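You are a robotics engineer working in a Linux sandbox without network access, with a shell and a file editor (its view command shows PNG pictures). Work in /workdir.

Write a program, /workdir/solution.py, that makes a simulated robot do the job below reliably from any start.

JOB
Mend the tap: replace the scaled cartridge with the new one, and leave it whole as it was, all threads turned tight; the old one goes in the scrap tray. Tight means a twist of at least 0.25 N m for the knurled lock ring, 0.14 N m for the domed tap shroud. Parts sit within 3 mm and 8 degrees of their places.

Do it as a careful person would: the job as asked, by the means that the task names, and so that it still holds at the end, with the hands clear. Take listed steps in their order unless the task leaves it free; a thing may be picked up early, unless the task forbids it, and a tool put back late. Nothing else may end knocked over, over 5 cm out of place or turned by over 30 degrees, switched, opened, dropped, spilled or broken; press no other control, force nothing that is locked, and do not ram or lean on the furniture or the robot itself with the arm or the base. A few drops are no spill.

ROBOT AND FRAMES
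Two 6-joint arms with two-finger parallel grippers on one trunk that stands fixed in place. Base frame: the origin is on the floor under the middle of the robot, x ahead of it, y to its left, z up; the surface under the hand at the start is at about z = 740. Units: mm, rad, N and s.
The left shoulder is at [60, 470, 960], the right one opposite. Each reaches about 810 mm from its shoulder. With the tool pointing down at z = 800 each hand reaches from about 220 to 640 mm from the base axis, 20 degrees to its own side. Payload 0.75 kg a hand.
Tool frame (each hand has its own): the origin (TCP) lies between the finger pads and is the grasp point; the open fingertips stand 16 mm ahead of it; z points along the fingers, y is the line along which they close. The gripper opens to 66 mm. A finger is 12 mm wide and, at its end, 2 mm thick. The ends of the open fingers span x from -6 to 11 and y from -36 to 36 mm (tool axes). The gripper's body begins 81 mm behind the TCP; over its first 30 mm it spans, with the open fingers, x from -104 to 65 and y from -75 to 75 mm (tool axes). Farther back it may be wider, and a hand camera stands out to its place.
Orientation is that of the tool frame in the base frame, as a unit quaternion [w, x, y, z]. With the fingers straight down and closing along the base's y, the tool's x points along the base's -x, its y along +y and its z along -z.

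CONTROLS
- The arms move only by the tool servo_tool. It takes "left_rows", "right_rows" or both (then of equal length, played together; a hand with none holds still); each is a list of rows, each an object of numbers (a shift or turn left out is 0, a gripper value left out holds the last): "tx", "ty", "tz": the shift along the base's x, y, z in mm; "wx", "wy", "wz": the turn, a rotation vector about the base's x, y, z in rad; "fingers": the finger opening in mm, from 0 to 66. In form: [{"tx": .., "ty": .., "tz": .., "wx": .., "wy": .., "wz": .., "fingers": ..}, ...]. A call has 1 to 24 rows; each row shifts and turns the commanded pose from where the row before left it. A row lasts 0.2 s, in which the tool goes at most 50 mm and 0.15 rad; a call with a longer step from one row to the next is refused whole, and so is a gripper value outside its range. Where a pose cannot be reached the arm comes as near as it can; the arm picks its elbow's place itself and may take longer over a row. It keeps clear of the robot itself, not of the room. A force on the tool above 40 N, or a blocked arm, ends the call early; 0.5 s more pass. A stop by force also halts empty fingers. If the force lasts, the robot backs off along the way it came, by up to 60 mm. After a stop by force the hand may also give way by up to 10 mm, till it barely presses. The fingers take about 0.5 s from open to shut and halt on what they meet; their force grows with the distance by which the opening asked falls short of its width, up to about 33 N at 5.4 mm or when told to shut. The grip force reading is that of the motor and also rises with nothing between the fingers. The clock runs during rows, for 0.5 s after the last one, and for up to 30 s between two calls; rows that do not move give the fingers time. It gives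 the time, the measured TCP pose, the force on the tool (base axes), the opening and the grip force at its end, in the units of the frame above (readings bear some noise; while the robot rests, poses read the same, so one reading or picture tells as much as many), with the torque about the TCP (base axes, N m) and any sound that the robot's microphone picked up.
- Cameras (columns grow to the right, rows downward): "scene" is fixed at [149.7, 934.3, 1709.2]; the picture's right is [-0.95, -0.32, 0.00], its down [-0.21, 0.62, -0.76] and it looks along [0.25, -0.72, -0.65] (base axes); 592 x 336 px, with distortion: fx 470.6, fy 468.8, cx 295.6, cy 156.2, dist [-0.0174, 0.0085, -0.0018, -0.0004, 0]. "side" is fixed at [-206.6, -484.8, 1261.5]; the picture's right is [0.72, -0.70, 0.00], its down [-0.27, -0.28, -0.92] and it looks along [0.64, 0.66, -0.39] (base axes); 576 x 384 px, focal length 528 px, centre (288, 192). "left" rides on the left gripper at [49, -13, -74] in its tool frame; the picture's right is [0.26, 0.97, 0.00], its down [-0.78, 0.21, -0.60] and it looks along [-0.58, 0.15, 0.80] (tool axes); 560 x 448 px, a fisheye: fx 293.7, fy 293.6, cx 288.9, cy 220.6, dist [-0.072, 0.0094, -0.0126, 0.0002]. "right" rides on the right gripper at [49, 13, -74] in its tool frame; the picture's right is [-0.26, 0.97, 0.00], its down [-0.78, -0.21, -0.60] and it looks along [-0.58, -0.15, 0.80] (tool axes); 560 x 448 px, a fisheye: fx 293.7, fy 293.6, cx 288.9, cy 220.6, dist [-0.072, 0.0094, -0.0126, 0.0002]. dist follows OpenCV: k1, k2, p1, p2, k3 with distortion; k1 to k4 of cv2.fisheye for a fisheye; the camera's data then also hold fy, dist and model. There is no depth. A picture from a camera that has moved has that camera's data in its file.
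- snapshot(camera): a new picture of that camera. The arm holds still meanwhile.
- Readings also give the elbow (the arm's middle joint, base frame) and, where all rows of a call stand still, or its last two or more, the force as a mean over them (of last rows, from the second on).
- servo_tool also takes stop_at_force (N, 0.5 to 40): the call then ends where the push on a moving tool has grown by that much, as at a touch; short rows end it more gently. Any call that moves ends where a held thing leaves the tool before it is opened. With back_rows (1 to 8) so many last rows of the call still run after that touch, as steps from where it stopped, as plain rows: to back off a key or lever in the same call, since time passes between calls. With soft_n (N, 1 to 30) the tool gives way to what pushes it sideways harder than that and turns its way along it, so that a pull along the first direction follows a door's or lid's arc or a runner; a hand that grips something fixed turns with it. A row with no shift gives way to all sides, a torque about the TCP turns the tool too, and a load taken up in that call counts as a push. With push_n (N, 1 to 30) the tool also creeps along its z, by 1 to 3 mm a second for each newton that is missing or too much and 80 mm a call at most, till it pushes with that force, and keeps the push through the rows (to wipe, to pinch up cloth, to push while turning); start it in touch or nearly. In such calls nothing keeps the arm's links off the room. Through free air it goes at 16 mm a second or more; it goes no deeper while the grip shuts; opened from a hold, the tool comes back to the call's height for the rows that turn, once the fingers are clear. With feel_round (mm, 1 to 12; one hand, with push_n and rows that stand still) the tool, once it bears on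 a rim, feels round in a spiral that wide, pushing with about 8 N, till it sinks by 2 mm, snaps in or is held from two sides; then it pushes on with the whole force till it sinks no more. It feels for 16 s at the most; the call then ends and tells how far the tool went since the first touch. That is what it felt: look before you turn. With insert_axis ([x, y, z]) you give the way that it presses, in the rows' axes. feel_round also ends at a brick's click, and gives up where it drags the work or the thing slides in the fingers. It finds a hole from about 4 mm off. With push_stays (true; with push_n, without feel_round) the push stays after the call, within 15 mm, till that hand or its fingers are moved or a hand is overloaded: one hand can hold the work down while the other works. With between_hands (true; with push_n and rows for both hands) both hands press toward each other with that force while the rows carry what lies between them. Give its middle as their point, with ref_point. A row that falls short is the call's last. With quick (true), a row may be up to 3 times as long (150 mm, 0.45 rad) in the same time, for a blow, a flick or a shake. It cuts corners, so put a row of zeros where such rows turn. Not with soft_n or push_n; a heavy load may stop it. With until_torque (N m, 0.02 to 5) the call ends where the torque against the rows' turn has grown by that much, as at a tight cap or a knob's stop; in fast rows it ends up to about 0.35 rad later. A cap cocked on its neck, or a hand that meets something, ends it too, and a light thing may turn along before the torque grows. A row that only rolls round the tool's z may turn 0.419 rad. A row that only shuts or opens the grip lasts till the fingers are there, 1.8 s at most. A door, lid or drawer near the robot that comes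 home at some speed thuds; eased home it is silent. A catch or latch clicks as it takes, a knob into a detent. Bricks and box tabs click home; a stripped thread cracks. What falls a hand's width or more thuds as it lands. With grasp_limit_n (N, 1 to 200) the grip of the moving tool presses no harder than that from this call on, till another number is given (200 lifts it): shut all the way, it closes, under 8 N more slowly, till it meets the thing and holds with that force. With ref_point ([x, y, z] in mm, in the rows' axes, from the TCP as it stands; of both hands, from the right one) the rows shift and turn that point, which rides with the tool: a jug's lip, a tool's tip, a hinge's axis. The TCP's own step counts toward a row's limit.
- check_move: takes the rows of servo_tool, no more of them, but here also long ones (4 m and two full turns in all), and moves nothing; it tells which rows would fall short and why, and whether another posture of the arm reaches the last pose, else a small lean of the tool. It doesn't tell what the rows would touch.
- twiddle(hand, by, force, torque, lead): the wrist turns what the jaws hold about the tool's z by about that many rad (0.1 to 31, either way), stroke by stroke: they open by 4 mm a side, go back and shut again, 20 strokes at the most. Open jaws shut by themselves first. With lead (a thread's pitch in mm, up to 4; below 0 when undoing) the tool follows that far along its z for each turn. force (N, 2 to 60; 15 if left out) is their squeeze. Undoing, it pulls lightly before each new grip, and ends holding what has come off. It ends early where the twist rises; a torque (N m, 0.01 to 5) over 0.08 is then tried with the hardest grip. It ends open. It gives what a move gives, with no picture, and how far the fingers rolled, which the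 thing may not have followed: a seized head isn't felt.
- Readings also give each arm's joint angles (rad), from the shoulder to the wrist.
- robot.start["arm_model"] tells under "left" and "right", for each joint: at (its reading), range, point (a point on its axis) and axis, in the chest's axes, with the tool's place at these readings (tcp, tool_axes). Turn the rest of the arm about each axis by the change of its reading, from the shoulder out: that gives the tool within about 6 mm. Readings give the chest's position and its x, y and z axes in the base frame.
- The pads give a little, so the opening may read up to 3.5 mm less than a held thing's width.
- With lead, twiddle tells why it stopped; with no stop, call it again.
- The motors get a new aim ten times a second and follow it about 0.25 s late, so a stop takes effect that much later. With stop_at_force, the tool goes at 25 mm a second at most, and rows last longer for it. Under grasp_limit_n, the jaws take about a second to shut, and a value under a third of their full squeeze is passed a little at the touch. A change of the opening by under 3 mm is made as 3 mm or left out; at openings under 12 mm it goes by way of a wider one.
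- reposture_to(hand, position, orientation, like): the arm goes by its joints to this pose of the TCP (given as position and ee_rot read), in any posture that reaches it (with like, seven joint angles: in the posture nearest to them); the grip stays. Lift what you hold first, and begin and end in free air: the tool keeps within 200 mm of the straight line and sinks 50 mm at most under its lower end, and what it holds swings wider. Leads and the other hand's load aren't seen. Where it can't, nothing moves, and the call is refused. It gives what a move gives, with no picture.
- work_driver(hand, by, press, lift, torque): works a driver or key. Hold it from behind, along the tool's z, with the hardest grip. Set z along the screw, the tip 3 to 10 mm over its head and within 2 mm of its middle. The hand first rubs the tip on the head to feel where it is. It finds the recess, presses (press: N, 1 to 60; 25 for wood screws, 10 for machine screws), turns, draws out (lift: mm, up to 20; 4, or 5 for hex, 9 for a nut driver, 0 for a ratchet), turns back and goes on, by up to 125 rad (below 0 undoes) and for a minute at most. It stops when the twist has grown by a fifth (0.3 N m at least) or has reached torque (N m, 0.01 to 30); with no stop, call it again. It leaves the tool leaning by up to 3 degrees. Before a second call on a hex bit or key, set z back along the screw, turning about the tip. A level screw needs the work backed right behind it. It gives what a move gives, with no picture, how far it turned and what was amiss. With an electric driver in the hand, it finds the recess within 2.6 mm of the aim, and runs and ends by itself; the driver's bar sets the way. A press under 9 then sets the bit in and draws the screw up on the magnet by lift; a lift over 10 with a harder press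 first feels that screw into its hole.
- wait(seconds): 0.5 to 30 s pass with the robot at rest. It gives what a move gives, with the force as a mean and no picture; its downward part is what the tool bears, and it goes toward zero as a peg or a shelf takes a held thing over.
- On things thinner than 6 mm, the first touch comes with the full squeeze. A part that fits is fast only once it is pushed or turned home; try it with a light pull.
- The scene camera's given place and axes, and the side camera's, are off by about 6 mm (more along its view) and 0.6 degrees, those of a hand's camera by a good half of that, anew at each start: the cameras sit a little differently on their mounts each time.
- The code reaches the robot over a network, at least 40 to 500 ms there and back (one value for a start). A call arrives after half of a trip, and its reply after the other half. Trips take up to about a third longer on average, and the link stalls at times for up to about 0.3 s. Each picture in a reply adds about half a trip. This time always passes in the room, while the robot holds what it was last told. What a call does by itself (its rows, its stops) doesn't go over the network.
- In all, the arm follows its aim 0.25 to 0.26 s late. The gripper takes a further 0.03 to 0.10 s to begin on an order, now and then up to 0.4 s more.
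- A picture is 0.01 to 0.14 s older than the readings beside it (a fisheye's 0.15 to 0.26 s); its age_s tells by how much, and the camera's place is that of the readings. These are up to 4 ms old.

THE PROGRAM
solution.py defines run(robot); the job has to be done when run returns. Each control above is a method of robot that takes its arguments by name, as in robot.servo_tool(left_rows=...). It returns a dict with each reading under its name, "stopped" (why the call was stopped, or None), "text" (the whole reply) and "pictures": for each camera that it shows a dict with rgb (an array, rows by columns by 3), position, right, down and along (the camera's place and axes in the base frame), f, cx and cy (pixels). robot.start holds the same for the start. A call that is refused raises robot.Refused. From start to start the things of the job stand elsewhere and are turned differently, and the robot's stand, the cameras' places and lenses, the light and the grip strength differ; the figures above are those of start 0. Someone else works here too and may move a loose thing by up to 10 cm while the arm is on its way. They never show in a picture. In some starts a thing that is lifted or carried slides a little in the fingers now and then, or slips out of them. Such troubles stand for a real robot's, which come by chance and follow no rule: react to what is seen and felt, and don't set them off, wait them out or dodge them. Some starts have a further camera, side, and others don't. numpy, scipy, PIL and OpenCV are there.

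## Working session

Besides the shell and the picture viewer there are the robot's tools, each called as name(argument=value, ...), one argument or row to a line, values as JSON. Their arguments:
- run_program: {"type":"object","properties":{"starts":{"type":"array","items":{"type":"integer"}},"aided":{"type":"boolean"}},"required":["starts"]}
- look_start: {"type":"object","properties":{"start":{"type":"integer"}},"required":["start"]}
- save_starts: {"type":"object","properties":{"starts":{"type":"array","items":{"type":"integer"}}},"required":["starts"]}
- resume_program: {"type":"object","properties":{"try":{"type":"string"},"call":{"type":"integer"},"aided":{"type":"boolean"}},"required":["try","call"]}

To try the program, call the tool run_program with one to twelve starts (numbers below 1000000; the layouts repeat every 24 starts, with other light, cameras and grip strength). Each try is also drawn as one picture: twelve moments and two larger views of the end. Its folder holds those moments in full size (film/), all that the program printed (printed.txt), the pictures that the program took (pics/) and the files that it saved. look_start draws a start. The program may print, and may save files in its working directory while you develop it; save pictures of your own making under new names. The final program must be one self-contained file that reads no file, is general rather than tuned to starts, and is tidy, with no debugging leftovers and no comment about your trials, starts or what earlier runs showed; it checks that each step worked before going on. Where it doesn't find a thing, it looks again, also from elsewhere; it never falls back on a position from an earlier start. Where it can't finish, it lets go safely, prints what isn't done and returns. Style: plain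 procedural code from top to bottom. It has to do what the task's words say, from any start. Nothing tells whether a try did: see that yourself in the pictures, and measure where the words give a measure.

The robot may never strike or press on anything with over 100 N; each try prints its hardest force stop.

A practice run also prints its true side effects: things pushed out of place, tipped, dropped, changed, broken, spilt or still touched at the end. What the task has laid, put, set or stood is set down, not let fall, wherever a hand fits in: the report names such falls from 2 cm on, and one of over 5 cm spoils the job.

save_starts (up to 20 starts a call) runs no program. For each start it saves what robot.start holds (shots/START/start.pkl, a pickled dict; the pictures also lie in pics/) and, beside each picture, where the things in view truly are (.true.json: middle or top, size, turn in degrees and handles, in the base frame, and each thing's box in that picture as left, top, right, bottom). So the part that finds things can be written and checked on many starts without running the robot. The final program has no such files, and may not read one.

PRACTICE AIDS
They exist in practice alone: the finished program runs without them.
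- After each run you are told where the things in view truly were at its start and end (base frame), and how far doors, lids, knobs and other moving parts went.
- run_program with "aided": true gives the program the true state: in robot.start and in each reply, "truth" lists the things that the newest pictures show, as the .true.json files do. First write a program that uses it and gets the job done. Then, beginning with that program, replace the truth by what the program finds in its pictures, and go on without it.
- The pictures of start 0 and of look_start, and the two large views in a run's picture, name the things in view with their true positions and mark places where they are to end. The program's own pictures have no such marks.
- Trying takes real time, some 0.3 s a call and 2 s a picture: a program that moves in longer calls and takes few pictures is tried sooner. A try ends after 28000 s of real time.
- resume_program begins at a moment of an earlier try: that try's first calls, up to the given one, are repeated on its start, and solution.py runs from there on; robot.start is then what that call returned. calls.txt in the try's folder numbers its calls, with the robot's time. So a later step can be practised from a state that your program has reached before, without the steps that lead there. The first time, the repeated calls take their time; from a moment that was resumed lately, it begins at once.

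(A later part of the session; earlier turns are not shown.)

```bash
cd /workdir && cat build.sh && wc -l src/*.py && cat src/e_find.py
```

```text
#!/bin/bash
# usage: build.sh experiment.py  (dev build);  build.sh final
cd /workdir/src; cat a_arm.py <(echo; echo) b_cam.py <(echo) bz_parts.py c_see.py c2_fit.py d_room.py e_find.py f_handle.py g_job.py > ../tmp/clean.py
cat ../tmp/clean.py dev.py <(echo) > ../tmp/sol.py
if [ "$1" = final ]; then cp ../tmp/clean.py ../solution.py; else cat ../tmp/sol.py ${1:+../$1} > ../solution.py; fi
  310 src/a_arm.py
  237 src/b_cam.py
  110 src/bz_parts.py
   94 src/c2_fit.py
  124 src/c_see.py
  127 src/d_room.py
  127 src/dev.py
  131 src/e_find.py
  215 src/f_handle.py
  363 src/g_job.py
 1838 total
# ---------------------------------------------------------------- keeping track of the parts
LOOKOUTS = {          # x, y and roll of the hand for pictures that cover the table
    "left": [(400, 120, 0.3), (430, 130, 2.4), (420, 250, -1.2), (400, 450, 0.0), (450, 500, 1.6), (450, 450, -2.6)],
    "right": [(400, -100, -0.3), (430, -150, -2.4), (400, -350, 0.0), (430, -350, 2.4)]}


def convincing(part, fit):
    return fit.edges > 0.28 and fit.colour > part.least_colour


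def spin_spread(part):
    return 0.05 if len(part.boxes) else 1e-4


def locate(part, views, reach=12):
    """Measure anew where a resting part is. Tells whether it is still about there."""
    upright = tilt_of(part.R) < 0.01
    spread = [1.5, 1.5, 1e-3, 1e-4, 1e-4, spin_spread(part)] if upright else [1.5, 1.5, 0.7, 0.03, 0.03, 0.05]
    fit = best_fit(part, views, [(part.p + grid(reach, reach, 0), part.R)], spread)
    if convincing(part, fit):
        part.p, part.R = fit.p, fit.R
    return convincing(part, fit)


def inspect(target, distance):
    """Pictures of a point from three sides, by the hand that gets there better. Close to its shoulder it leans in."""
    hand = min(HANDS, key=lambda hand: max(580, apart(target, S.shoulder[hand])))
    use(hand)
    set_fingers(hand, OPEN)
    lean = turn(heading(outward(hand, target) + np.pi / 2) * max(0, 260 - apart(target, S.shoulder[hand])) / 280)
    posts, views = obstacles(), []
    for roll in (-2.1, 0.0, 2.1) if SIDE[hand] * joints(hand)[5] >= 0 else (2.1, 0.0, -2.1):
        p, R = within_reach(hand, target + lean @ UP * distance, lean @ hand_axes(hand, target, roll), UP * distance)
        p[2] = max(p[2], clear_height(hand, p, R, posts))
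        if np.isfinite(strain(hand, *within_reach(hand, p, R))):
            travel(hand, p, R)
            views.append(look(hand))
    return views


def fit_spin(part, views, fit):
    """Find how a cartridge is turned: its square stem tells it finely, its lug which quarter it is."""
    guesses = [([fit.p], fit.R @ about_z(spin)) for spin in np.arange(0, np.pi / 2, 0.1)]
    fit = best_fit(part, views, guesses, [0.7, 0.7, 0.7, 0.02, 0.02, 0.06], fit.R, keep=2)
    quarters = [fit.R @ about_z(k * np.pi / 2) for k in range(4)]
    fit.R = max(quarters, key=lambda R: evidence(part, views, fit.p, R, 1)[0, 0])
    return fit


def found_near(part, xy, reach=24):
    """Look closely whether a part rests near a point, and note how. A picture in which it is hidden is left out."""
    views = inspect(at(xy, TABLE + 15), 95)
    if not views:
        return False
    fit = fit_resting(part, views, xy, reach + 25 * (part is LEVER))
    shown = [evidence(part, [view], fit.p, fit.R, 1).sum() for view in views]
    if min(shown) < 0.5 * np.median(shown):
        views.pop(np.argmin(shown))
        fit = fit_resting(part, views, middle_of(part, fit.p, fit.R), 9)
    if part in (OLD, NEW):
        fit = fit_spin(part, views, fit)
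    if not convincing(part, fit):
        return False
    if part in (WASHER, LIMIT) and fit.R[2, 2] < 0:
        fit.p, fit.R = fit.p + fit.R[:, 2] * part.height, fit.R @ turn([np.pi, 0, 0])
    floor = floor_under(fit.p)
    if tilt_of(fit.R) < 0.08 and abs(fit.p[2] - floor) < 3:
        fit.p, fit.R = at(middle_of(part, fit.p, fit.R), floor), about_z(bearing(fit.R[:, 0]))
    part.p, part.R, part.place = fit.p, fit.R, "table"
    return True


def found_on_tap(part):
    """Look closely whether a part is on the tap, straight or caught askew, and note how."""
    views, facing = inspect(at(S.axis, part.entry + part.height), 45), about_z(S.yaw + np.pi)
    if not views:
        return False
    heights = at(S.axis, part.seat) + np.outer(np.arange(0, 908 - part.seat, 1.5), UP)
    spins = np.arange(-np.pi, np.pi, 0.1) if part is LEVER else np.arange(-0.8, 0.8, 0.1) if part in (OLD, NEW) else [0]
    straight = best_fit(part, views, [(heights, about_z(spin) @ facing) for spin in spins],
                        [0.7, 0.7, 1.2, 0.012, 0.012, spin_spread(part)], keep=2)
    places = (heights[:, None] + grid(4, 4, 0, 4)).reshape(-1, 3)
    guesses = [(places, turn(heading(angle) * tilt) @ straight.R)
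               for tilt in (0.2, 0.4) for angle in np.arange(0, 6.2, np.pi / 4)]
    askew = best_fit(part, views, guesses, [1, 1, 1.5, 0.05, 0.05, spin_spread(part)])
    fit = askew if askew.edges > straight.edges + 0.05 else straight
    if convincing(part, fit):
        part.p, part.R, part.place = fit.p, fit.R, "tap"
    return convincing(part, fit)


def sightings(part, views, last):
    """The places at which pictures from above show a patch of a part's colour, the likeliest first.

    Places with no bare table anywhere beyond them are left out: the leaflet stands there.
    """
    centre, half, grain = np.array([450, 100]), 700, 4
    shares = [colour_plan(views, part.colour, centre, TABLE + z, half, grain) for z in (6, 22, 40)]
    score = np.max([ring_mean(share ** 2, 0, 20, grain) - ring_mean(share, 50, 70, grain) for share in shares], 0)
    cells = np.argwhere((score > 0.04) & (score == cv2.dilate(score, np.ones((13, 13)))))
    covered = np.minimum.accumulate(np.uint8(S.chart[1] == 0)[::-1])[::-1].copy()
    posts, found = obstacles(part), []
    for cell in cells:
        xy = cell * grain + centre - half
        reachable = xy[0] > 180 and min(apart(xy, S.shoulder[hand]) for hand in HANDS) < 740
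        if reachable and not sample(covered, (xy - CHART_ORIGIN)[None, None, ::-1]).any():
            known = room(at(xy, TABLE)[None], posts) < 8 or floor_under(xy) > TABLE
            found.append((score[tuple(cell)] * (0.15 if known else 1) * np.exp(-apart(xy, last) / 500), xy))
    return [xy for _, xy in sorted(found, key=lambda sighting: -sighting[0])]


def search(part):
    """Find a part that is not where it was: on the tap, near its last place, or anywhere on the table."""
    last, part.place, views, tried = middle_of(part, part.p, part.R), "lost", [], []
    if found_on_tap(part) if apart(last, S.axis) < 50 else last[2] < 830 and found_near(part, last):
        return
    for hand in HANDS:
        use(hand)
        set_fingers(hand, OPEN)
        move(hand, at(tool(hand)[0], max(880, tool(hand)[0][2])))
        for x, y, roll in LOOKOUTS[hand]:
            travel(hand, at((x, y), 1020), hand_axes(hand, (x, y), roll))
            views.append(look(hand))
        for xy in [xy for xy in sightings(part, views, last) if all(apart(xy, other) > 15 for other in tried)][:4]:
            tried.append(xy)
            if found_near(part, xy):
                return
    if not found_on_tap(part):
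        raise Trouble("the %s cannot be found" % part.name)
```

```bash
cd /workdir && cat src/g_job.py
```

```text
# ---------------------------------------------------------------- work at the tap, all with the left hand
STROKE = 2.4          # the wrist rolls this far to either side when it turns a thread
TIGHT = {LOCK.name: 0.42, SHROUD.name: 0.32}     # N m beyond the wrist's own friction


def roll_left():
    """How far the left hand is rolled out of the plane of its arm."""
    return joints("left")[5]


def pose_for(part, z, axes):
    """The pose of the tool at which the held part is on the tap's axis, at this height and with these axes."""
    R = axes @ part.held[1].T
    return at(S.axis, z) - R @ part.held[0], R


def reach_onto_tap(part, R):
    """Bring the open fingers round a part that is on the tap."""
    use("left")
    part.p, part.R = at(S.axis, part.p[2]), about_z(bearing(part.R[:, 0]))
    p = grip_pose(part, UP * part.hold, R)
    above = at(p, max(935, clear_of(part, p, R)[2]))
    travel("left", above, R)
    set_fingers("left", opening_for(part.width))
    trim("left", above, R, across=1.5, along=3, angle=0.03)
    move("left", p + UP * 2, R, step=12)


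def grip_on_tap(part, R):
    trim("left", grip_pose(part, UP * part.hold, R), R)
    close_on("left", part, part.width)


def unscrew(part):
    """Turn a part anticlockwise, stroke by stroke and under a light pull, till it follows the pull."""
    R = hand_axes("left", S.axis, -STROKE)
    reach_onto_tap(part, R)
    for _ in range(8):
        grip_on_tap(part, R)
        p = tool("left")[0]
        move("left", p + UP * 7, step=4, rest=2, free=False)
        spin("left", 2 * STROKE, rest=2)
        if tool("left")[0][2] > p[2] + 2.5:
            move("left", p + UP * 16, step=4, rest=2, free=False)
            if tool("left")[0][2] > p[2] + 10:
                return
        let_go("left", part.width)
        part.p[2] = min(part.p[2] + 0.76 * part.pitch, max(part.p[2], part.seat + 3 * part.pitch))
        spin("left", -2 * STROKE)
    raise Trouble("the %s does not come unscrewed" % part.name)


def draw_off(part):
    """Draw the gripped part straight up off the tap, pulling harder step by step."""
    axes = about_z(bearing((tool("left")[1] @ part.held[1])[:, 0]))
    for lift in (12, 20, 28, 36):
        z = in_hand("left")[2]
        move("left", *pose_for(part, min(z + lift, max(z, part.entry) + lift), axes), step=4, rest=2, free=False)
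        if in_hand("left")[2] > part.entry + 3:
            move("left", *pose_for(part, max(part.clear, part.p[2]), axes), step=12)
            return
    let_go("left", part.gripped)
    raise Trouble("the %s does not come off" % part.name)


def take_off(part):
    if part.place != "tap":
        return
    if tilt_of(part.R) > 0.12 or apart(part.p, S.axis) > 3:
        return ferry(part)
    if part.pitch:
        unscrew(part)
    else:
        R = about_z(wrap(bearing(part.R[:, 0]), np.pi) if part is LEVER else S.yaw) @ DOWN
        reach_onto_tap(part, R)
        grip_on_tap(part, R)
    part.place, S.load["left"] = "hand", part
    draw_off(part)
    set_down("left", spots_for(part)[0])


def scrap(part):
    """Set a part down in the tray, which is looked for anew after each move. If it fell in, it is set down anew."""
    take_off(part)
    see_tray()
    if in_tray(part):
        carry(part, [at(S.tray[0], TRAY_FLOOR)])
    for _ in range(4):
        if in_tray(part):
            return
        ferry(part, at(S.tray[0], TRAY_FLOOR))
        see_tray()
    raise Trouble("the %s is not in the tray" % part.name)


def see_tray():
    use("right")
    set_fingers("right", OPEN)
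    views = []
    for x, y, roll in [(380, -130, -0.4), (400, -250, 0.5), (430, 0, -1.5), *LOOKOUTS["right"]]:
        travel("right", at((x, y), 1000), hand_axes("right", (x, y), roll))
        views.append(look("right"))
        found = find_tray(views)
        if found and len(views) > 1:
            S.tray = found
            return
    raise Trouble("the scrap tray cannot be found")


def fitting_axes(part, held):
    """The axes that a held part is to have on the tap."""
    if part in (NEW, LEVER):
        return about_z(S.yaw + np.pi)
    return about_z(bearing((hand_axes("left", S.axis, 0.7) @ held[1])[:, 0]))


def fetch(part):
    """Take a part straight from above, in a way that suits the tap. If need be, first stand it upright within reach."""
    for _ in range(5):
        if tilt_of(part.R) < 0.08 and grips("left", part, 0.0):
            if part is NEW and not found_near(part, part.p, 9):
                raise Trouble("the %s is not where it was" % part.name)
            choices = []
            for grip in grips("left", part, 0.0):
                R = fitting_axes(part, grip.held) @ grip.held[1].T
                if grip.width == part.width:
                    choices.append((grip.cost + 2 * strain("left", at(S.axis, 880), R), grip))
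            cost, grip = min(choices, key=lambda choice: choice[0], default=(np.inf, None))
            if np.isfinite(cost):
                return pick_up(part, grip)
        ferry(part)
    raise Trouble("the %s cannot be stood upright" % part.name)


def line_up(part, nudge):
    """Hold a part just over where it starts to fit, as it is seen to lie in the hand. Gives the pose for its seat."""
    for z, across in ((part.clear - 4, 1.5), (part.entry + 5, 0.6)):
        p, R = pose_for(part, z, fitting_axes(part, part.held))
        move("left", p, R, step=8)
        trim("left", p, R, part.held[0], across=across, along=2)
        see_load("left")
        if part.held[1][2, 2] > -np.cos(0.2):
            raise Trouble("the %s has turned in the fingers" % part.name)
    p, R = pose_for(part, part.seat, fitting_axes(part, part.held))
    p = p + at(nudge, 0)
    trim("left", p + UP * (part.entry + 5 - part.seat), R, part.held[0], along=2)
    return p, R


def sink(part, p, R):
    """Lower a lined-up part in short steps, which never press it hard. Tells whether it went down as far as it should.

    Only the cartridge needs more: a wiggle for its lug and a growing push for its seal.
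    """
    resting = 3 * part.pitch
    efforts = [(0, 0), (6, 0), (9, 0.06), (9, -0.06), (15, 0), (21, 0), (26, 0), (31, 0)]
    for force, wiggle in efforts if part is NEW else efforts[:1]:
        for _ in range(9):
            height = in_hand("left")[2] - part.seat
            bear("left", p + UP * max(height - 8, resting - 5), about_z(wiggle) @ R, force)
            if in_hand("left")[2] - part.seat > height - 1:
                break
        if not 0.7 < part.p[2] - part.seat < 18:
            break
    return part.p[2] < part.seat + resting + (6 if part is LEVER else 3)


def lower_onto_tap(part):
    travel("left", *pose_for(part, part.clear, fitting_axes(part, part.held)))
    for nudge in ((0, 0), (0, 0), (1.2, 0), (-1.2, 0), (0, 1.2), (0, -1.2)):
        if sink(part, *line_up(part, nudge)):
            let_go("left", part.gripped)
            part.p, part.R, part.place = at(S.axis, part.seat + 3 * part.pitch), fitting_axes(part, part.held), "tap"
            return
        draw_off(part)
    raise Trouble("the %s does not go onto the tap" % part.name)


def screw_on(part):
    """Turn a part clockwise, stroke by stroke and at first under a light push, till it is tight."""
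    R = hand_axes("left", S.axis, STROKE)
    turned, idle = 0.0, []
    for _ in range(8):
        spin("left", STROKE - roll_left())
        grip_on_tap(part, R)
        if turned < 7:
            move("left", tool("left")[0] - UP * 5, step=3, free=False)
        start = roll_left()
        while roll_left() > 0.3 - STROKE:
            if not spin("left", -min(1.3, roll_left() + STROKE), step=0.06, rest=2, until_torque=0.15):
                idle.append(S.reading["left_moment"][2])
                continue
            friction = np.clip(np.median(idle) if idle else 0.15, 0.05, 0.25)
            for _ in range(20):
                if S.reading["left_moment"][2] - friction > TIGHT[part.name]:
                    set_fingers("left", opening_for(part.width))
                    return
                spin("left", -0.02 * part.pitch, step=0.02, rest=2)
        turned += start - roll_left()
        let_go("left", part.width)
        part.p[2] = max(part.seat, part.p[2] - part.pitch * (start - roll_left()) / (2 * np.pi))
    raise Trouble("the %s does not come tight" % part.name)


def press_home(part):
    """Press on the top of a part with the shut fingertips, harder and harder, till it snaps in or bears a firm push."""
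    R = about_z(S.yaw) @ DOWN
    p = at(S.axis, part.seat + part.height + TIP) - R @ [PAD_X, 0, 0]
    travel("left", p + UP * 30, R)
    set_fingers("left", 0, grasp_limit_n=15)
    trim("left", p + UP * 15, R, np.array([PAD_X, 0, TIP]), across=1.0, along=3)
    move("left", p + UP * 2, R, step=4, free=False)
    for force in range(0, 37, 6):
        if S.snapped or bear("left", p, R, force):
            break
    relax("left")
    move("left", p + UP * 30, R, step=12)


def sits(part, slack=2.2):
    """Whether a part was last seen straight on the tap, the right way round and no more than this above its seat."""
    turned = abs(wrap(bearing(part.R[:, 0]) - S.yaw - np.pi)) if part in (NEW, LEVER) else 0
    return (part.place == "tap" and part.p[2] < part.seat + slack and apart(part.p, S.axis) < 2.2
            and tilt_of(part.R) < 0.1 and turned < 0.12)


def put_on(part):
    if not sits(part, {NEW.name: 9, LEVER.name: 6}.get(part.name, 2.2 + 3 * part.pitch)):
        take_off(part)
        fetch(part)
        S.snapped = False
        lower_onto_tap(part)
    elif part.pitch:
        reach_onto_tap(part, hand_axes("left", S.axis, STROKE))
    if part.pitch:
        screw_on(part)
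    move("left", clear_of(part, *tool("left")), step=15)
    if part in (NEW, LEVER):
        press_home(part)
    if not found_on_tap(part):
        raise Trouble("the %s is not on the tap" % part.name)
    if not sits(part) or part is LEVER and not S.snapped:
        take_off(part)
        raise Trouble("the %s did not sit right" % part.name)


# ---------------------------------------------------------------- the job
def survey_poses(hand, rows):
    """Poses from rows of x, y, z, roll and lean, which are mirrored for the right hand."""
    side = -SIDE[hand]
    return [(at((x, side * y), z), hand_axes(hand, (x, side * y), side * roll, lean)) for x, y, z, roll, lean in rows]


def survey_for(what, find, rounds):
    """Survey with the left hand, round after round, till a thing is found."""
    for rows in rounds:
        survey("left", survey_poses("left", rows))
        found = find()
        if found is not None:
            return found
    raise Trouble("%s cannot be found" % what)


def measure_tap(near):
    finish_survey("left")
    return find_tap(S.views, near)


def get_bearings():
    """Measure both arms, and find the tap, the tray and the new cartridge."""
    for hand in HANDS:
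        set_fingers(hand, OPEN)
    move("right", HOME["right"], hand_axes("right", HOME["right"]))
    block = survey_for("the tap", lambda: find_block(S.views), [
        [(380, 260, 1050, 0.3, 0), (380, 170, 1050, 0.3, 0), (400, 70, 1030, 0.1, 0.1), (430, 140, 1000, -0.7, 0)],
        [(420, 220, 1020, -1.5, 0), (450, 300, 1020, -0.8, 0), (400, 120, 1020, 1.2, 0)]])
    S.axis, yaw = survey_for("the tap's axis", lambda: measure_tap(block), [
        [(*block, 965, roll, 0) for roll in (-0.5, 0.7, 2.0)]
        + [(420, 330, 960, 1.0, 0), (370, 400, 880, 0, 0), (400, 440, 880, -1.2, 0.25)],
        [(400, 400, 990, 0, 0)] + [(*block, 990, roll, 0) for roll in (-2.2, -1.2, 0.1, 1.4)]])
    close = [view for view in S.views if apart(view.p, S.axis) < 100]
    shown = [evidence(LEVER, close, at(S.axis, LEVER.seat), about_z(yaw + half), 2)[0, 0] for half in (np.pi, 0)]
    S.yaw = yaw + np.pi * np.argmax(shown)
    move("left", HOME["left"], hand_axes("left", HOME["left"]))
    survey("right", survey_poses("right", [
        (360, 170, 1040, 0.3, 0), (380, 70, 1030, 0.1, 0.1), (430, 140, 1000, -0.7, 0), (430, 120, 950, 0.8, 0),
        (440, 130, 950, 2.0, 0), (440, 110, 900, 0, 0.3), (360, 100, 880, -0.3, 0), (380, 300, 880, -1.2, 0.25)]))
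    finish_survey("right")
    move("right", HOME["right"], hand_axes("right", HOME["right"]))
    for part in PARTS:
        part.p, part.R, part.place = at(S.axis, part.seat), about_z(S.yaw + np.pi), "lost" if part is NEW else "tap"
    S.tray = find_tray(S.views)
    if not S.tray:
        see_tray()
    NEW.p = at([*sightings(NEW, S.views, S.axis), S.axis][0], TABLE)
    S.views.clear()
    S.ties.clear()
    search(NEW)


def free_hand(hand):
    """Put down whatever a hand still holds, or else open it, and draw it back."""
    relax(hand)
    part, (p, R) = S.load[hand], tool(hand)
    at_tap = apart(p, S.axis) < 30 and p[2] < 975
    if part is not None and width_of(hand) > 3 and (not at_tap or abs(width_of(hand) - part.gripped) < 3):
        part.gripped = width_of(hand)
        if at_tap:
            draw_off(part)
        set_down(hand, spots_for(part)[0] if hand == "left" else staging_spot(part))
    else:
        if part is not None:
            part.p, part.place = p + R @ part.held[0], "lost"
        let_go(hand, width_of(hand) if part is None else part.gripped)
        move(hand, p - R[:, 2] * np.clip(1000 - p[2], 0, 70), R, step=12, free=False)


def persist(step, part):
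    """Do a step; after a mishap free the hand, find the part again, and go on from how things then stand."""
    trouble = None
    for _ in range(7):
        try:
            if trouble:
                free_hand(S.working)
                search(part)
            return step(part)
        except Trouble as new:
            trouble = new
            print("Trying again: %s." % trouble)
    raise trouble


def withdraw():
    """Put down what is still held and take the hand out of the way."""
    for step in (free_hand, stow):
        try:
            step(S.working)
        except Trouble as trouble:
            print("While withdrawing: %s." % trouble)


def run(robot):
    steps = [(take_off, part) for part in [*reversed(STACK), OLD]]
    steps += [(scrap, OLD)]
    steps += [(put_on, part) for part in [NEW, *STACK]]
    begin(robot)
    try:
        get_bearings()
    except Trouble as trouble:
        print("Nothing is done: %s." % trouble)
        return
    try:
        while steps:
            persist(*steps[0])
            steps.pop(0)
        print("The tap is mended.")
    except Trouble as trouble:
        print("Giving up: %s." % trouble)
    withdraw()
    for step, part in steps:
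        print("Not done: %s the %s." % (step.__name__.replace("_", " "), part.name))
```

```bash
cd /workdir && cat src/d_room.py src/bz_parts.py
```

```text
# ---------------------------------------------------------------- room to move
SPOUT = 0.87          # the spout's bearing in the tap's frame
HOME = {"left": at((330, 400), 1040), "right": at((300, -300), 1040)}


def posts_for(part):
    return np.array([(x, y, 3, z, 0) for x, y, z in part.p + part.hull @ part.R.T])


def obstacles(without=None):
    """Upright posts that stand for the things round the arms: x, y, radius, top and bottom."""
    posts = [(*S.axis, 28, 858)]
    posts += [(*S.axis + d * heading(S.yaw + SPOUT)[:2], 14, min(864, 814 + 0.36 * d)) for d in range(40, 200, 15)]
    block = product(np.linspace(-44, 44, 7), np.linspace(-54, 54, 8))
    posts += [(*S.axis + about_z(S.yaw)[:2, :2] @ point, 12, BLOCK_TOP) for point in block]
    if S.tray:
        rim = [(x, y) for x in range(-60, 61, 10) for y in range(-50, 51, 10) if abs(x) == 60 or abs(y) == 50]
        posts += [(*S.tray[0] + about_z(S.tray[1])[:2, :2] @ point, 7, TRAY_RIM) for point in rim]
    trunk = [(150, y, 32, 842, 778) for y in range(-600, 601, 20)]
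    resting = [part for part in PARTS if part is not without and part.place in ("tap", "table")]
    return np.vstack([[(*post, 0) for post in posts], trunk, *map(posts_for, resting)])


def finger_tips(opening):
    return np.array([(PAD_X + x, y * opening / 2, TIP) for x in (-6, 6) for y in (-1, 1)])


def hand_points(opening):
    """Points on the fingers, their rail, the bracket and the camera beside it, and the wrist, in the tool's frame."""
    fingers = [(PAD_X + x * (6 + 0.2 * back), side * (opening / 2 + y * (3 + 0.42 * back)), TIP - back)
               for back in range(0, 100, 12) for side in (-1, 1) for x in (-1, 1) for y in (0, 1)]
    rail = [(x, y, -75) for x in (-35, 0, 35) for y in range(-75, 76, 25)]
    bracket = [(x, y, z) for x in (-104, -80, -55) for y in (-30, 0, 30) for z in (-92, -116, -140)]
    camera = [(x, y, -60) for x in (40, 65) for y in (-25, 0, 25)]
    wrist = [circle(55, z, np.arange(8) * np.pi / 4) for z in (-130, -170, -210)]
    return np.vstack([fingers, rail, bracket, camera, *wrist])


def room(points, posts):
    """The least distance from any of these points to the posts."""
    sideways = np.hypot(points[:, :1] - posts[:, 0], points[:, 1:2] - posts[:, 1]) - posts[:, 2]
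    beyond = np.maximum(points[:, 2:] - posts[:, 3], posts[:, 4] - points[:, 2:])
    gaps = np.where((sideways > 0) & (beyond > 0), np.hypot(sideways, beyond), np.maximum(sideways, beyond))
    return gaps.min(initial=np.inf)


def awkwardness(hand, p, R, points, posts):
    """What speaks against a pose of a hand with these points; infinite without reach or room, also to draw back."""
    cost = strain(hand, p, R) if stretch(hand, p, R) < REACH - 12 else np.inf
    if np.isfinite(cost):
        body = points[points[:, 2] < -50]
        placed = p + np.vstack([points, body - UP * 25, body - UP * 50]) @ R.T
        near = posts[np.all((posts[:, :2] > placed.min(0)[:2] - 55) & (posts[:, :2] < placed.max(0)[:2] + 55), 1)]
        space = min(room(placed, near), 3 * ((p + body @ R.T)[:, 2].min() - TABLE - 6))
        cost += 0.1 * max(0, 20 - space) + strain(hand, *within_reach(hand, p + UP * 110, R)) if space > 1.5 else np.inf
    return cost


def free_spot(hands, near, radius, without):
    """The place on the bare table, in easy reach of these hands and with this much room, nearest to a point."""
    bare = cv2.morphologyEx((S.chart[1] > 0).astype(np.uint8), cv2.MORPH_CLOSE, np.ones((15, 15)))
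    margin = cv2.distanceTransform(np.pad(bare, 1), cv2.DIST_L2, 5)[1:-1, 1:-1]
    posts = obstacles(without)
    tall = posts[posts[:, 3] > 820]
    spots = [xy for xy in np.argwhere(margin[::10, ::10] > 35) * 10 + CHART_ORIGIN
             if 270 < apart(xy, S.shoulder[hands[0]]) < 570 and apart(xy, S.shoulder[hands[-1]]) < 640]
    for share in (1.0, 0.8, 0.6):
        for xy in sorted(spots, key=lambda xy: apart(xy, near)):
            if room(at(xy, TABLE)[None], posts) > share * radius and room(at(xy, TABLE)[None], tall) > share * 105:
                return at(xy, TABLE)
    raise Trouble("there is no free place on the table")


def parking_spot(part):
    return free_spot(["left"], *(((450, 560), 120) if part is LEVER else ((380, 300), 75)), part)


def staging_spot(part):
    """A free place that both hands reach."""
    return free_spot(HANDS, (350, 0), 100 if part is LEVER else 60, part)


def spots_for(part):
    """Where a part waits its turn. The old cartridge waits where the right hand can take it on to the tray."""
    return [staging_spot(part)] if part is OLD else [parking_spot(part), staging_spot(part)]


def in_tray(part):
    return lies_on(middle_of(part, part.p, part.R), *S.tray, TRAY_HALF - 12)


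def clear_height(hand, p, R, posts):
    """The least height of the TCP at which hand and load pass well over all that is or may be near this pose."""
    points, part = hand_points(width_of(hand)) @ R.T, S.load[hand]
    if part is not None:
        points = np.vstack([points, (part.held[0] + part.hull @ part.held[1].T) @ R.T - UP * 12])
    near = np.hypot(p[0] + points[:, :1] - posts[:, 0], p[1] + points[:, 1:2] - posts[:, 1]) < posts[:, 2] + 25
    return (np.maximum((near * posts[:, 3]).max(1), TABLE + NEW.height) - points[:, 2]).max() + 13


def travel(hand, p, R):
    """Go to a pose: straight up, across as high as the things on the way call for, and straight down."""
    posts, poses = obstacles(), [tool(hand), *way(hand, p, R, 28)]
    heights = np.array([max(here[2], clear_height(hand, here, axes, posts)) for here, axes in poses])
    for first, last in combinations(range(len(poses)), 2):
        slope = np.linspace(heights[first], heights[last], last + 1 - first)
        heights[first:last + 1] = np.maximum(heights[first:last + 1], slope)
    if heights[0] > poses[0][0][2] + 2:
        move(hand, at(poses[0][0], heights[0]), step=25)
    trace(hand, [(at(here, z), axes) for (here, axes), z in zip(poses[1:], heights[1:])])
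    if heights[-1] > p[2] + 2:
        move(hand, p, R, step=25)


def stow(hand):
    if apart(tool(hand)[0], HOME[hand]) > 20:
        move(hand, tool(hand)[0] + UP * max(0, 870 - tool(hand)[0][2]))
        travel(hand, HOME[hand], hand_axes(hand, HOME[hand]))


def use(hand):
    """Let one hand work, while the other waits out of its way."""
    if hand != S.working:
        stow(S.working)
        S.working = hand


# ---------------------------------------------------------------- the parts
def make_part(name, colour, profile, boxes=(), **figures):
    """A part is a turned profile (radius, height) and some boxes (two corners each).

    Its frame has its origin in the middle of its underside; its x points to the lever's bar or the cartridge's lug.
    seat, entry, clear: the height of its underside when it is home, starts to fit closely, and is clear of the tap.
    least_colour: so much of it shows its colour at least.
    hold, width, squeeze: the height at which it is gripped, the opening there, and the force that it bears.
    margin: the fingertips stay this far above its underside.
    tipping: from this tilt it still falls back onto its underside.
    """
    profile, boxes = np.array(profile, float), np.reshape(boxes, (-1, 2, 3)).astype(float)
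    section = cv2.fillPoly(np.zeros((400, 400), np.uint8), [np.int32(profile * 4 + 50)], 1)
    section[:, :50] = section[:, 50:51]
    hull = [circle(r, z, np.arange(0, 6.2, np.pi / 8)) for r, z in profile]
    hull += [[(x, y, z) for x in spaced(*box[:, 0], 12) for y in box[:, 1] for z in box[:, 2]] for box in boxes]
    hull = np.vstack(hull)
    usual = dict(pitch=0.0, squeeze=200, margin=2.0, tipping=0.3, clear=918, least_colour=0.5)
    return SimpleNamespace(name=name, colour=colour, profile=profile, boxes=boxes, hull=hull,
                           radius=profile[:, 0].max(), height=hull[:, 2].max(),
                           section=cv2.erode(section, np.ones((5, 5))), **{**usual, **figures})


def spaced(start, end, spacing):
    count = int(np.linalg.norm(np.subtract(end, start)) / spacing) + 1
    return start + np.multiply.outer((np.arange(count) + 0.5) / count, np.subtract(end, start))


def circle(radius, height, angles):
    return np.stack(np.broadcast_arrays(radius * np.cos(angles), radius * np.sin(angles), height), -1)


CARTRIDGE = dict(profile=[(0, 0), (17.4, 0), (17.4, 8), (17.4, 35), (16.4, 36),
                          (11.9, 36), (11.9, 57), (10.8, 58), (0, 58)],
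                 seat=826, entry=856, clear=872, hold=47, width=22.7, tipping=0.15)
STEM, LUG = [(-5, -5, 58), (5, 5, 76.8), (-4, -4, 77.9), (4, 4, 78)], [(16, -4, 20), (20.5, 4, 30)]
OLD = make_part("scaled cartridge", "brown", boxes=STEM, **CARTRIDGE)
NEW = make_part("new cartridge", "blue", boxes=STEM + LUG, **CARTRIDGE)
WASHER = make_part("thrust washer", "white", [(12.3, 0), (19.5, 0), (19.5, 6), (12.3, 6)],
                   seat=862, entry=884, hold=3, width=37.0, squeeze=15, margin=0.7, tipping=0.7, least_colour=0.2)
LOCK = make_part("lock ring", "brass", [(21, 0), (23.6, 0), (23.8, 27.7), (12.3, 27.7), (12.3, 23.5), (21, 23.5)],
                 seat=844.5, entry=868, hold=13, width=46.4, pitch=1.5)
LIMIT = make_part("hot limit ring", "red", [(12.4, 0), (16.9, 0), (16.9, 9), (12.4, 9)],
                  seat=872, entry=884, hold=4.5, width=32.4, squeeze=20, margin=3.0, tipping=0.7, least_colour=0.25)
SHROUD = make_part("shroud", "chrome",
                   [(24.5, 0), (26.7, 0), (26.7, 35.3), (22.5, 44.3), (13.3, 47.2), (13.3, 34), (24.5, 34)],
                   seat=840, entry=872, hold=18, width=52.2, pitch=1.0, least_colour=0.22)
LEVER = make_part("lever", "chrome", [(0, 0), (20, 0), (20, 21), (17.2, 25), (0, 25)], [(18, -6.5, 14), (92, 6.5, 22)],
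                  seat=889, entry=904, hold=12, width=38.1, tipping=0.75, least_colour=0.45)
STACK = [WASHER, LOCK, LIMIT, SHROUD, LEVER]      # what sits on the cartridge, from the bottom up
PARTS = [OLD, NEW, *STACK]


def middle_of(part, p, R):
    return p + R[..., 2] * part.height / 2


def tilt_of(R):
    return np.arccos(np.clip(R[2, 2], -1, 1))


def inside(part, points):
    """Which of these points of a part's frame lie well within its material."""
    cell = np.clip(np.stack([points[..., 2], np.hypot(points[..., 0], points[..., 1])]) * 4 + 50.5, 0, 399).astype(int)
    within = part.section[cell[0], cell[1]] > 0
    for low, high in part.boxes:
        within |= np.all((points > low + 0.4) & (points < high - 0.4), -1)
    return within


def outline(part, eye, spacing=2.5):
    """What shows of a part from a point of its frame: edge points with tangents, and surface points with areas."""
    edges, skin = [], []
    for (r0, z0), (r1, z1) in zip(part.profile, np.roll(part.profile, -1, 0)):
        if r0:
            angles = spaced(0, 2 * np.pi, spacing / r0)
            edges.append(np.c_[circle(r0, z0, angles), circle(1, 0, angles + np.pi / 2)])
        length = np.hypot(z1 - z0, r1 - r0)
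        outwards, upwards = (z1 - z0) / length, (r0 - r1) / length
        grazing = (r0 + upwards / outwards * (z0 - eye[2])) / (np.hypot(*eye[:2]) + 1e-9) if outwards > 0 else 2
        for angle in bearing(eye) + np.arccos(grazing) * np.array([-1, 1]) if abs(grazing) < 1 else ():
            line = spaced(circle(r0, z0, angle), circle(r1, z1, angle), spacing)
            edges.append(np.c_[line, np.tile(circle(r1 - r0, z1 - z0, angle) / length, (len(line), 1))])
        rings = spaced((r0, z0), (r1, z1), 2 * spacing)
        for r, z in rings[rings[:, 0] > 0]:
            angles = spaced(0, 2 * np.pi, 2 * spacing / r)
            area = length / len(rings) * 2 * np.pi * r / len(angles)
            skin.append(np.c_[circle(r, z, angles), area * circle(outwards, upwards, angles)])
    for box in part.boxes:
        for axis, along in enumerate(np.diag(box[1] - box[0])):
            for a, b in ((0, 0), (0, 1), (1, 0), (1, 1)):
                start = box[np.roll([0, a, b], axis), [0, 1, 2]]
                line = spaced(start, start + along, spacing)
                edges.append(np.c_[line, np.tile(np.eye(3)[axis], (len(line), 1))])
    if part is LEVER:
        line = spaced((22, 0, 18), (92, 0, 18), 2 * spacing)
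        skin.append(np.c_[line, np.tile(20 * spacing * eye / np.linalg.norm(eye), (len(line), 1))])

    def seen(rows, first):
        rays = (eye - rows[:, :3]) / np.linalg.norm(eye - rows[:, :3], axis=1, keepdims=True)
        steps = np.r_[0:4:0.7, 4:60:1.5]
        return ~inside(part, rows[:, None, :3] + steps[steps >= first, None] * rays[:, None]).any(1), rays

    edges, skin = np.vstack(edges), np.vstack(skin)
    shown, rays = seen(skin, 8 if part is LEVER else 0)
    area = (skin[:, 3:] * rays).sum(1)
    edges, shown = edges[seen(edges, 0)[0]], shown & (area > 0)
    return edges[:, :3], edges[:, 3:], skin[shown, :3], area[shown]
```

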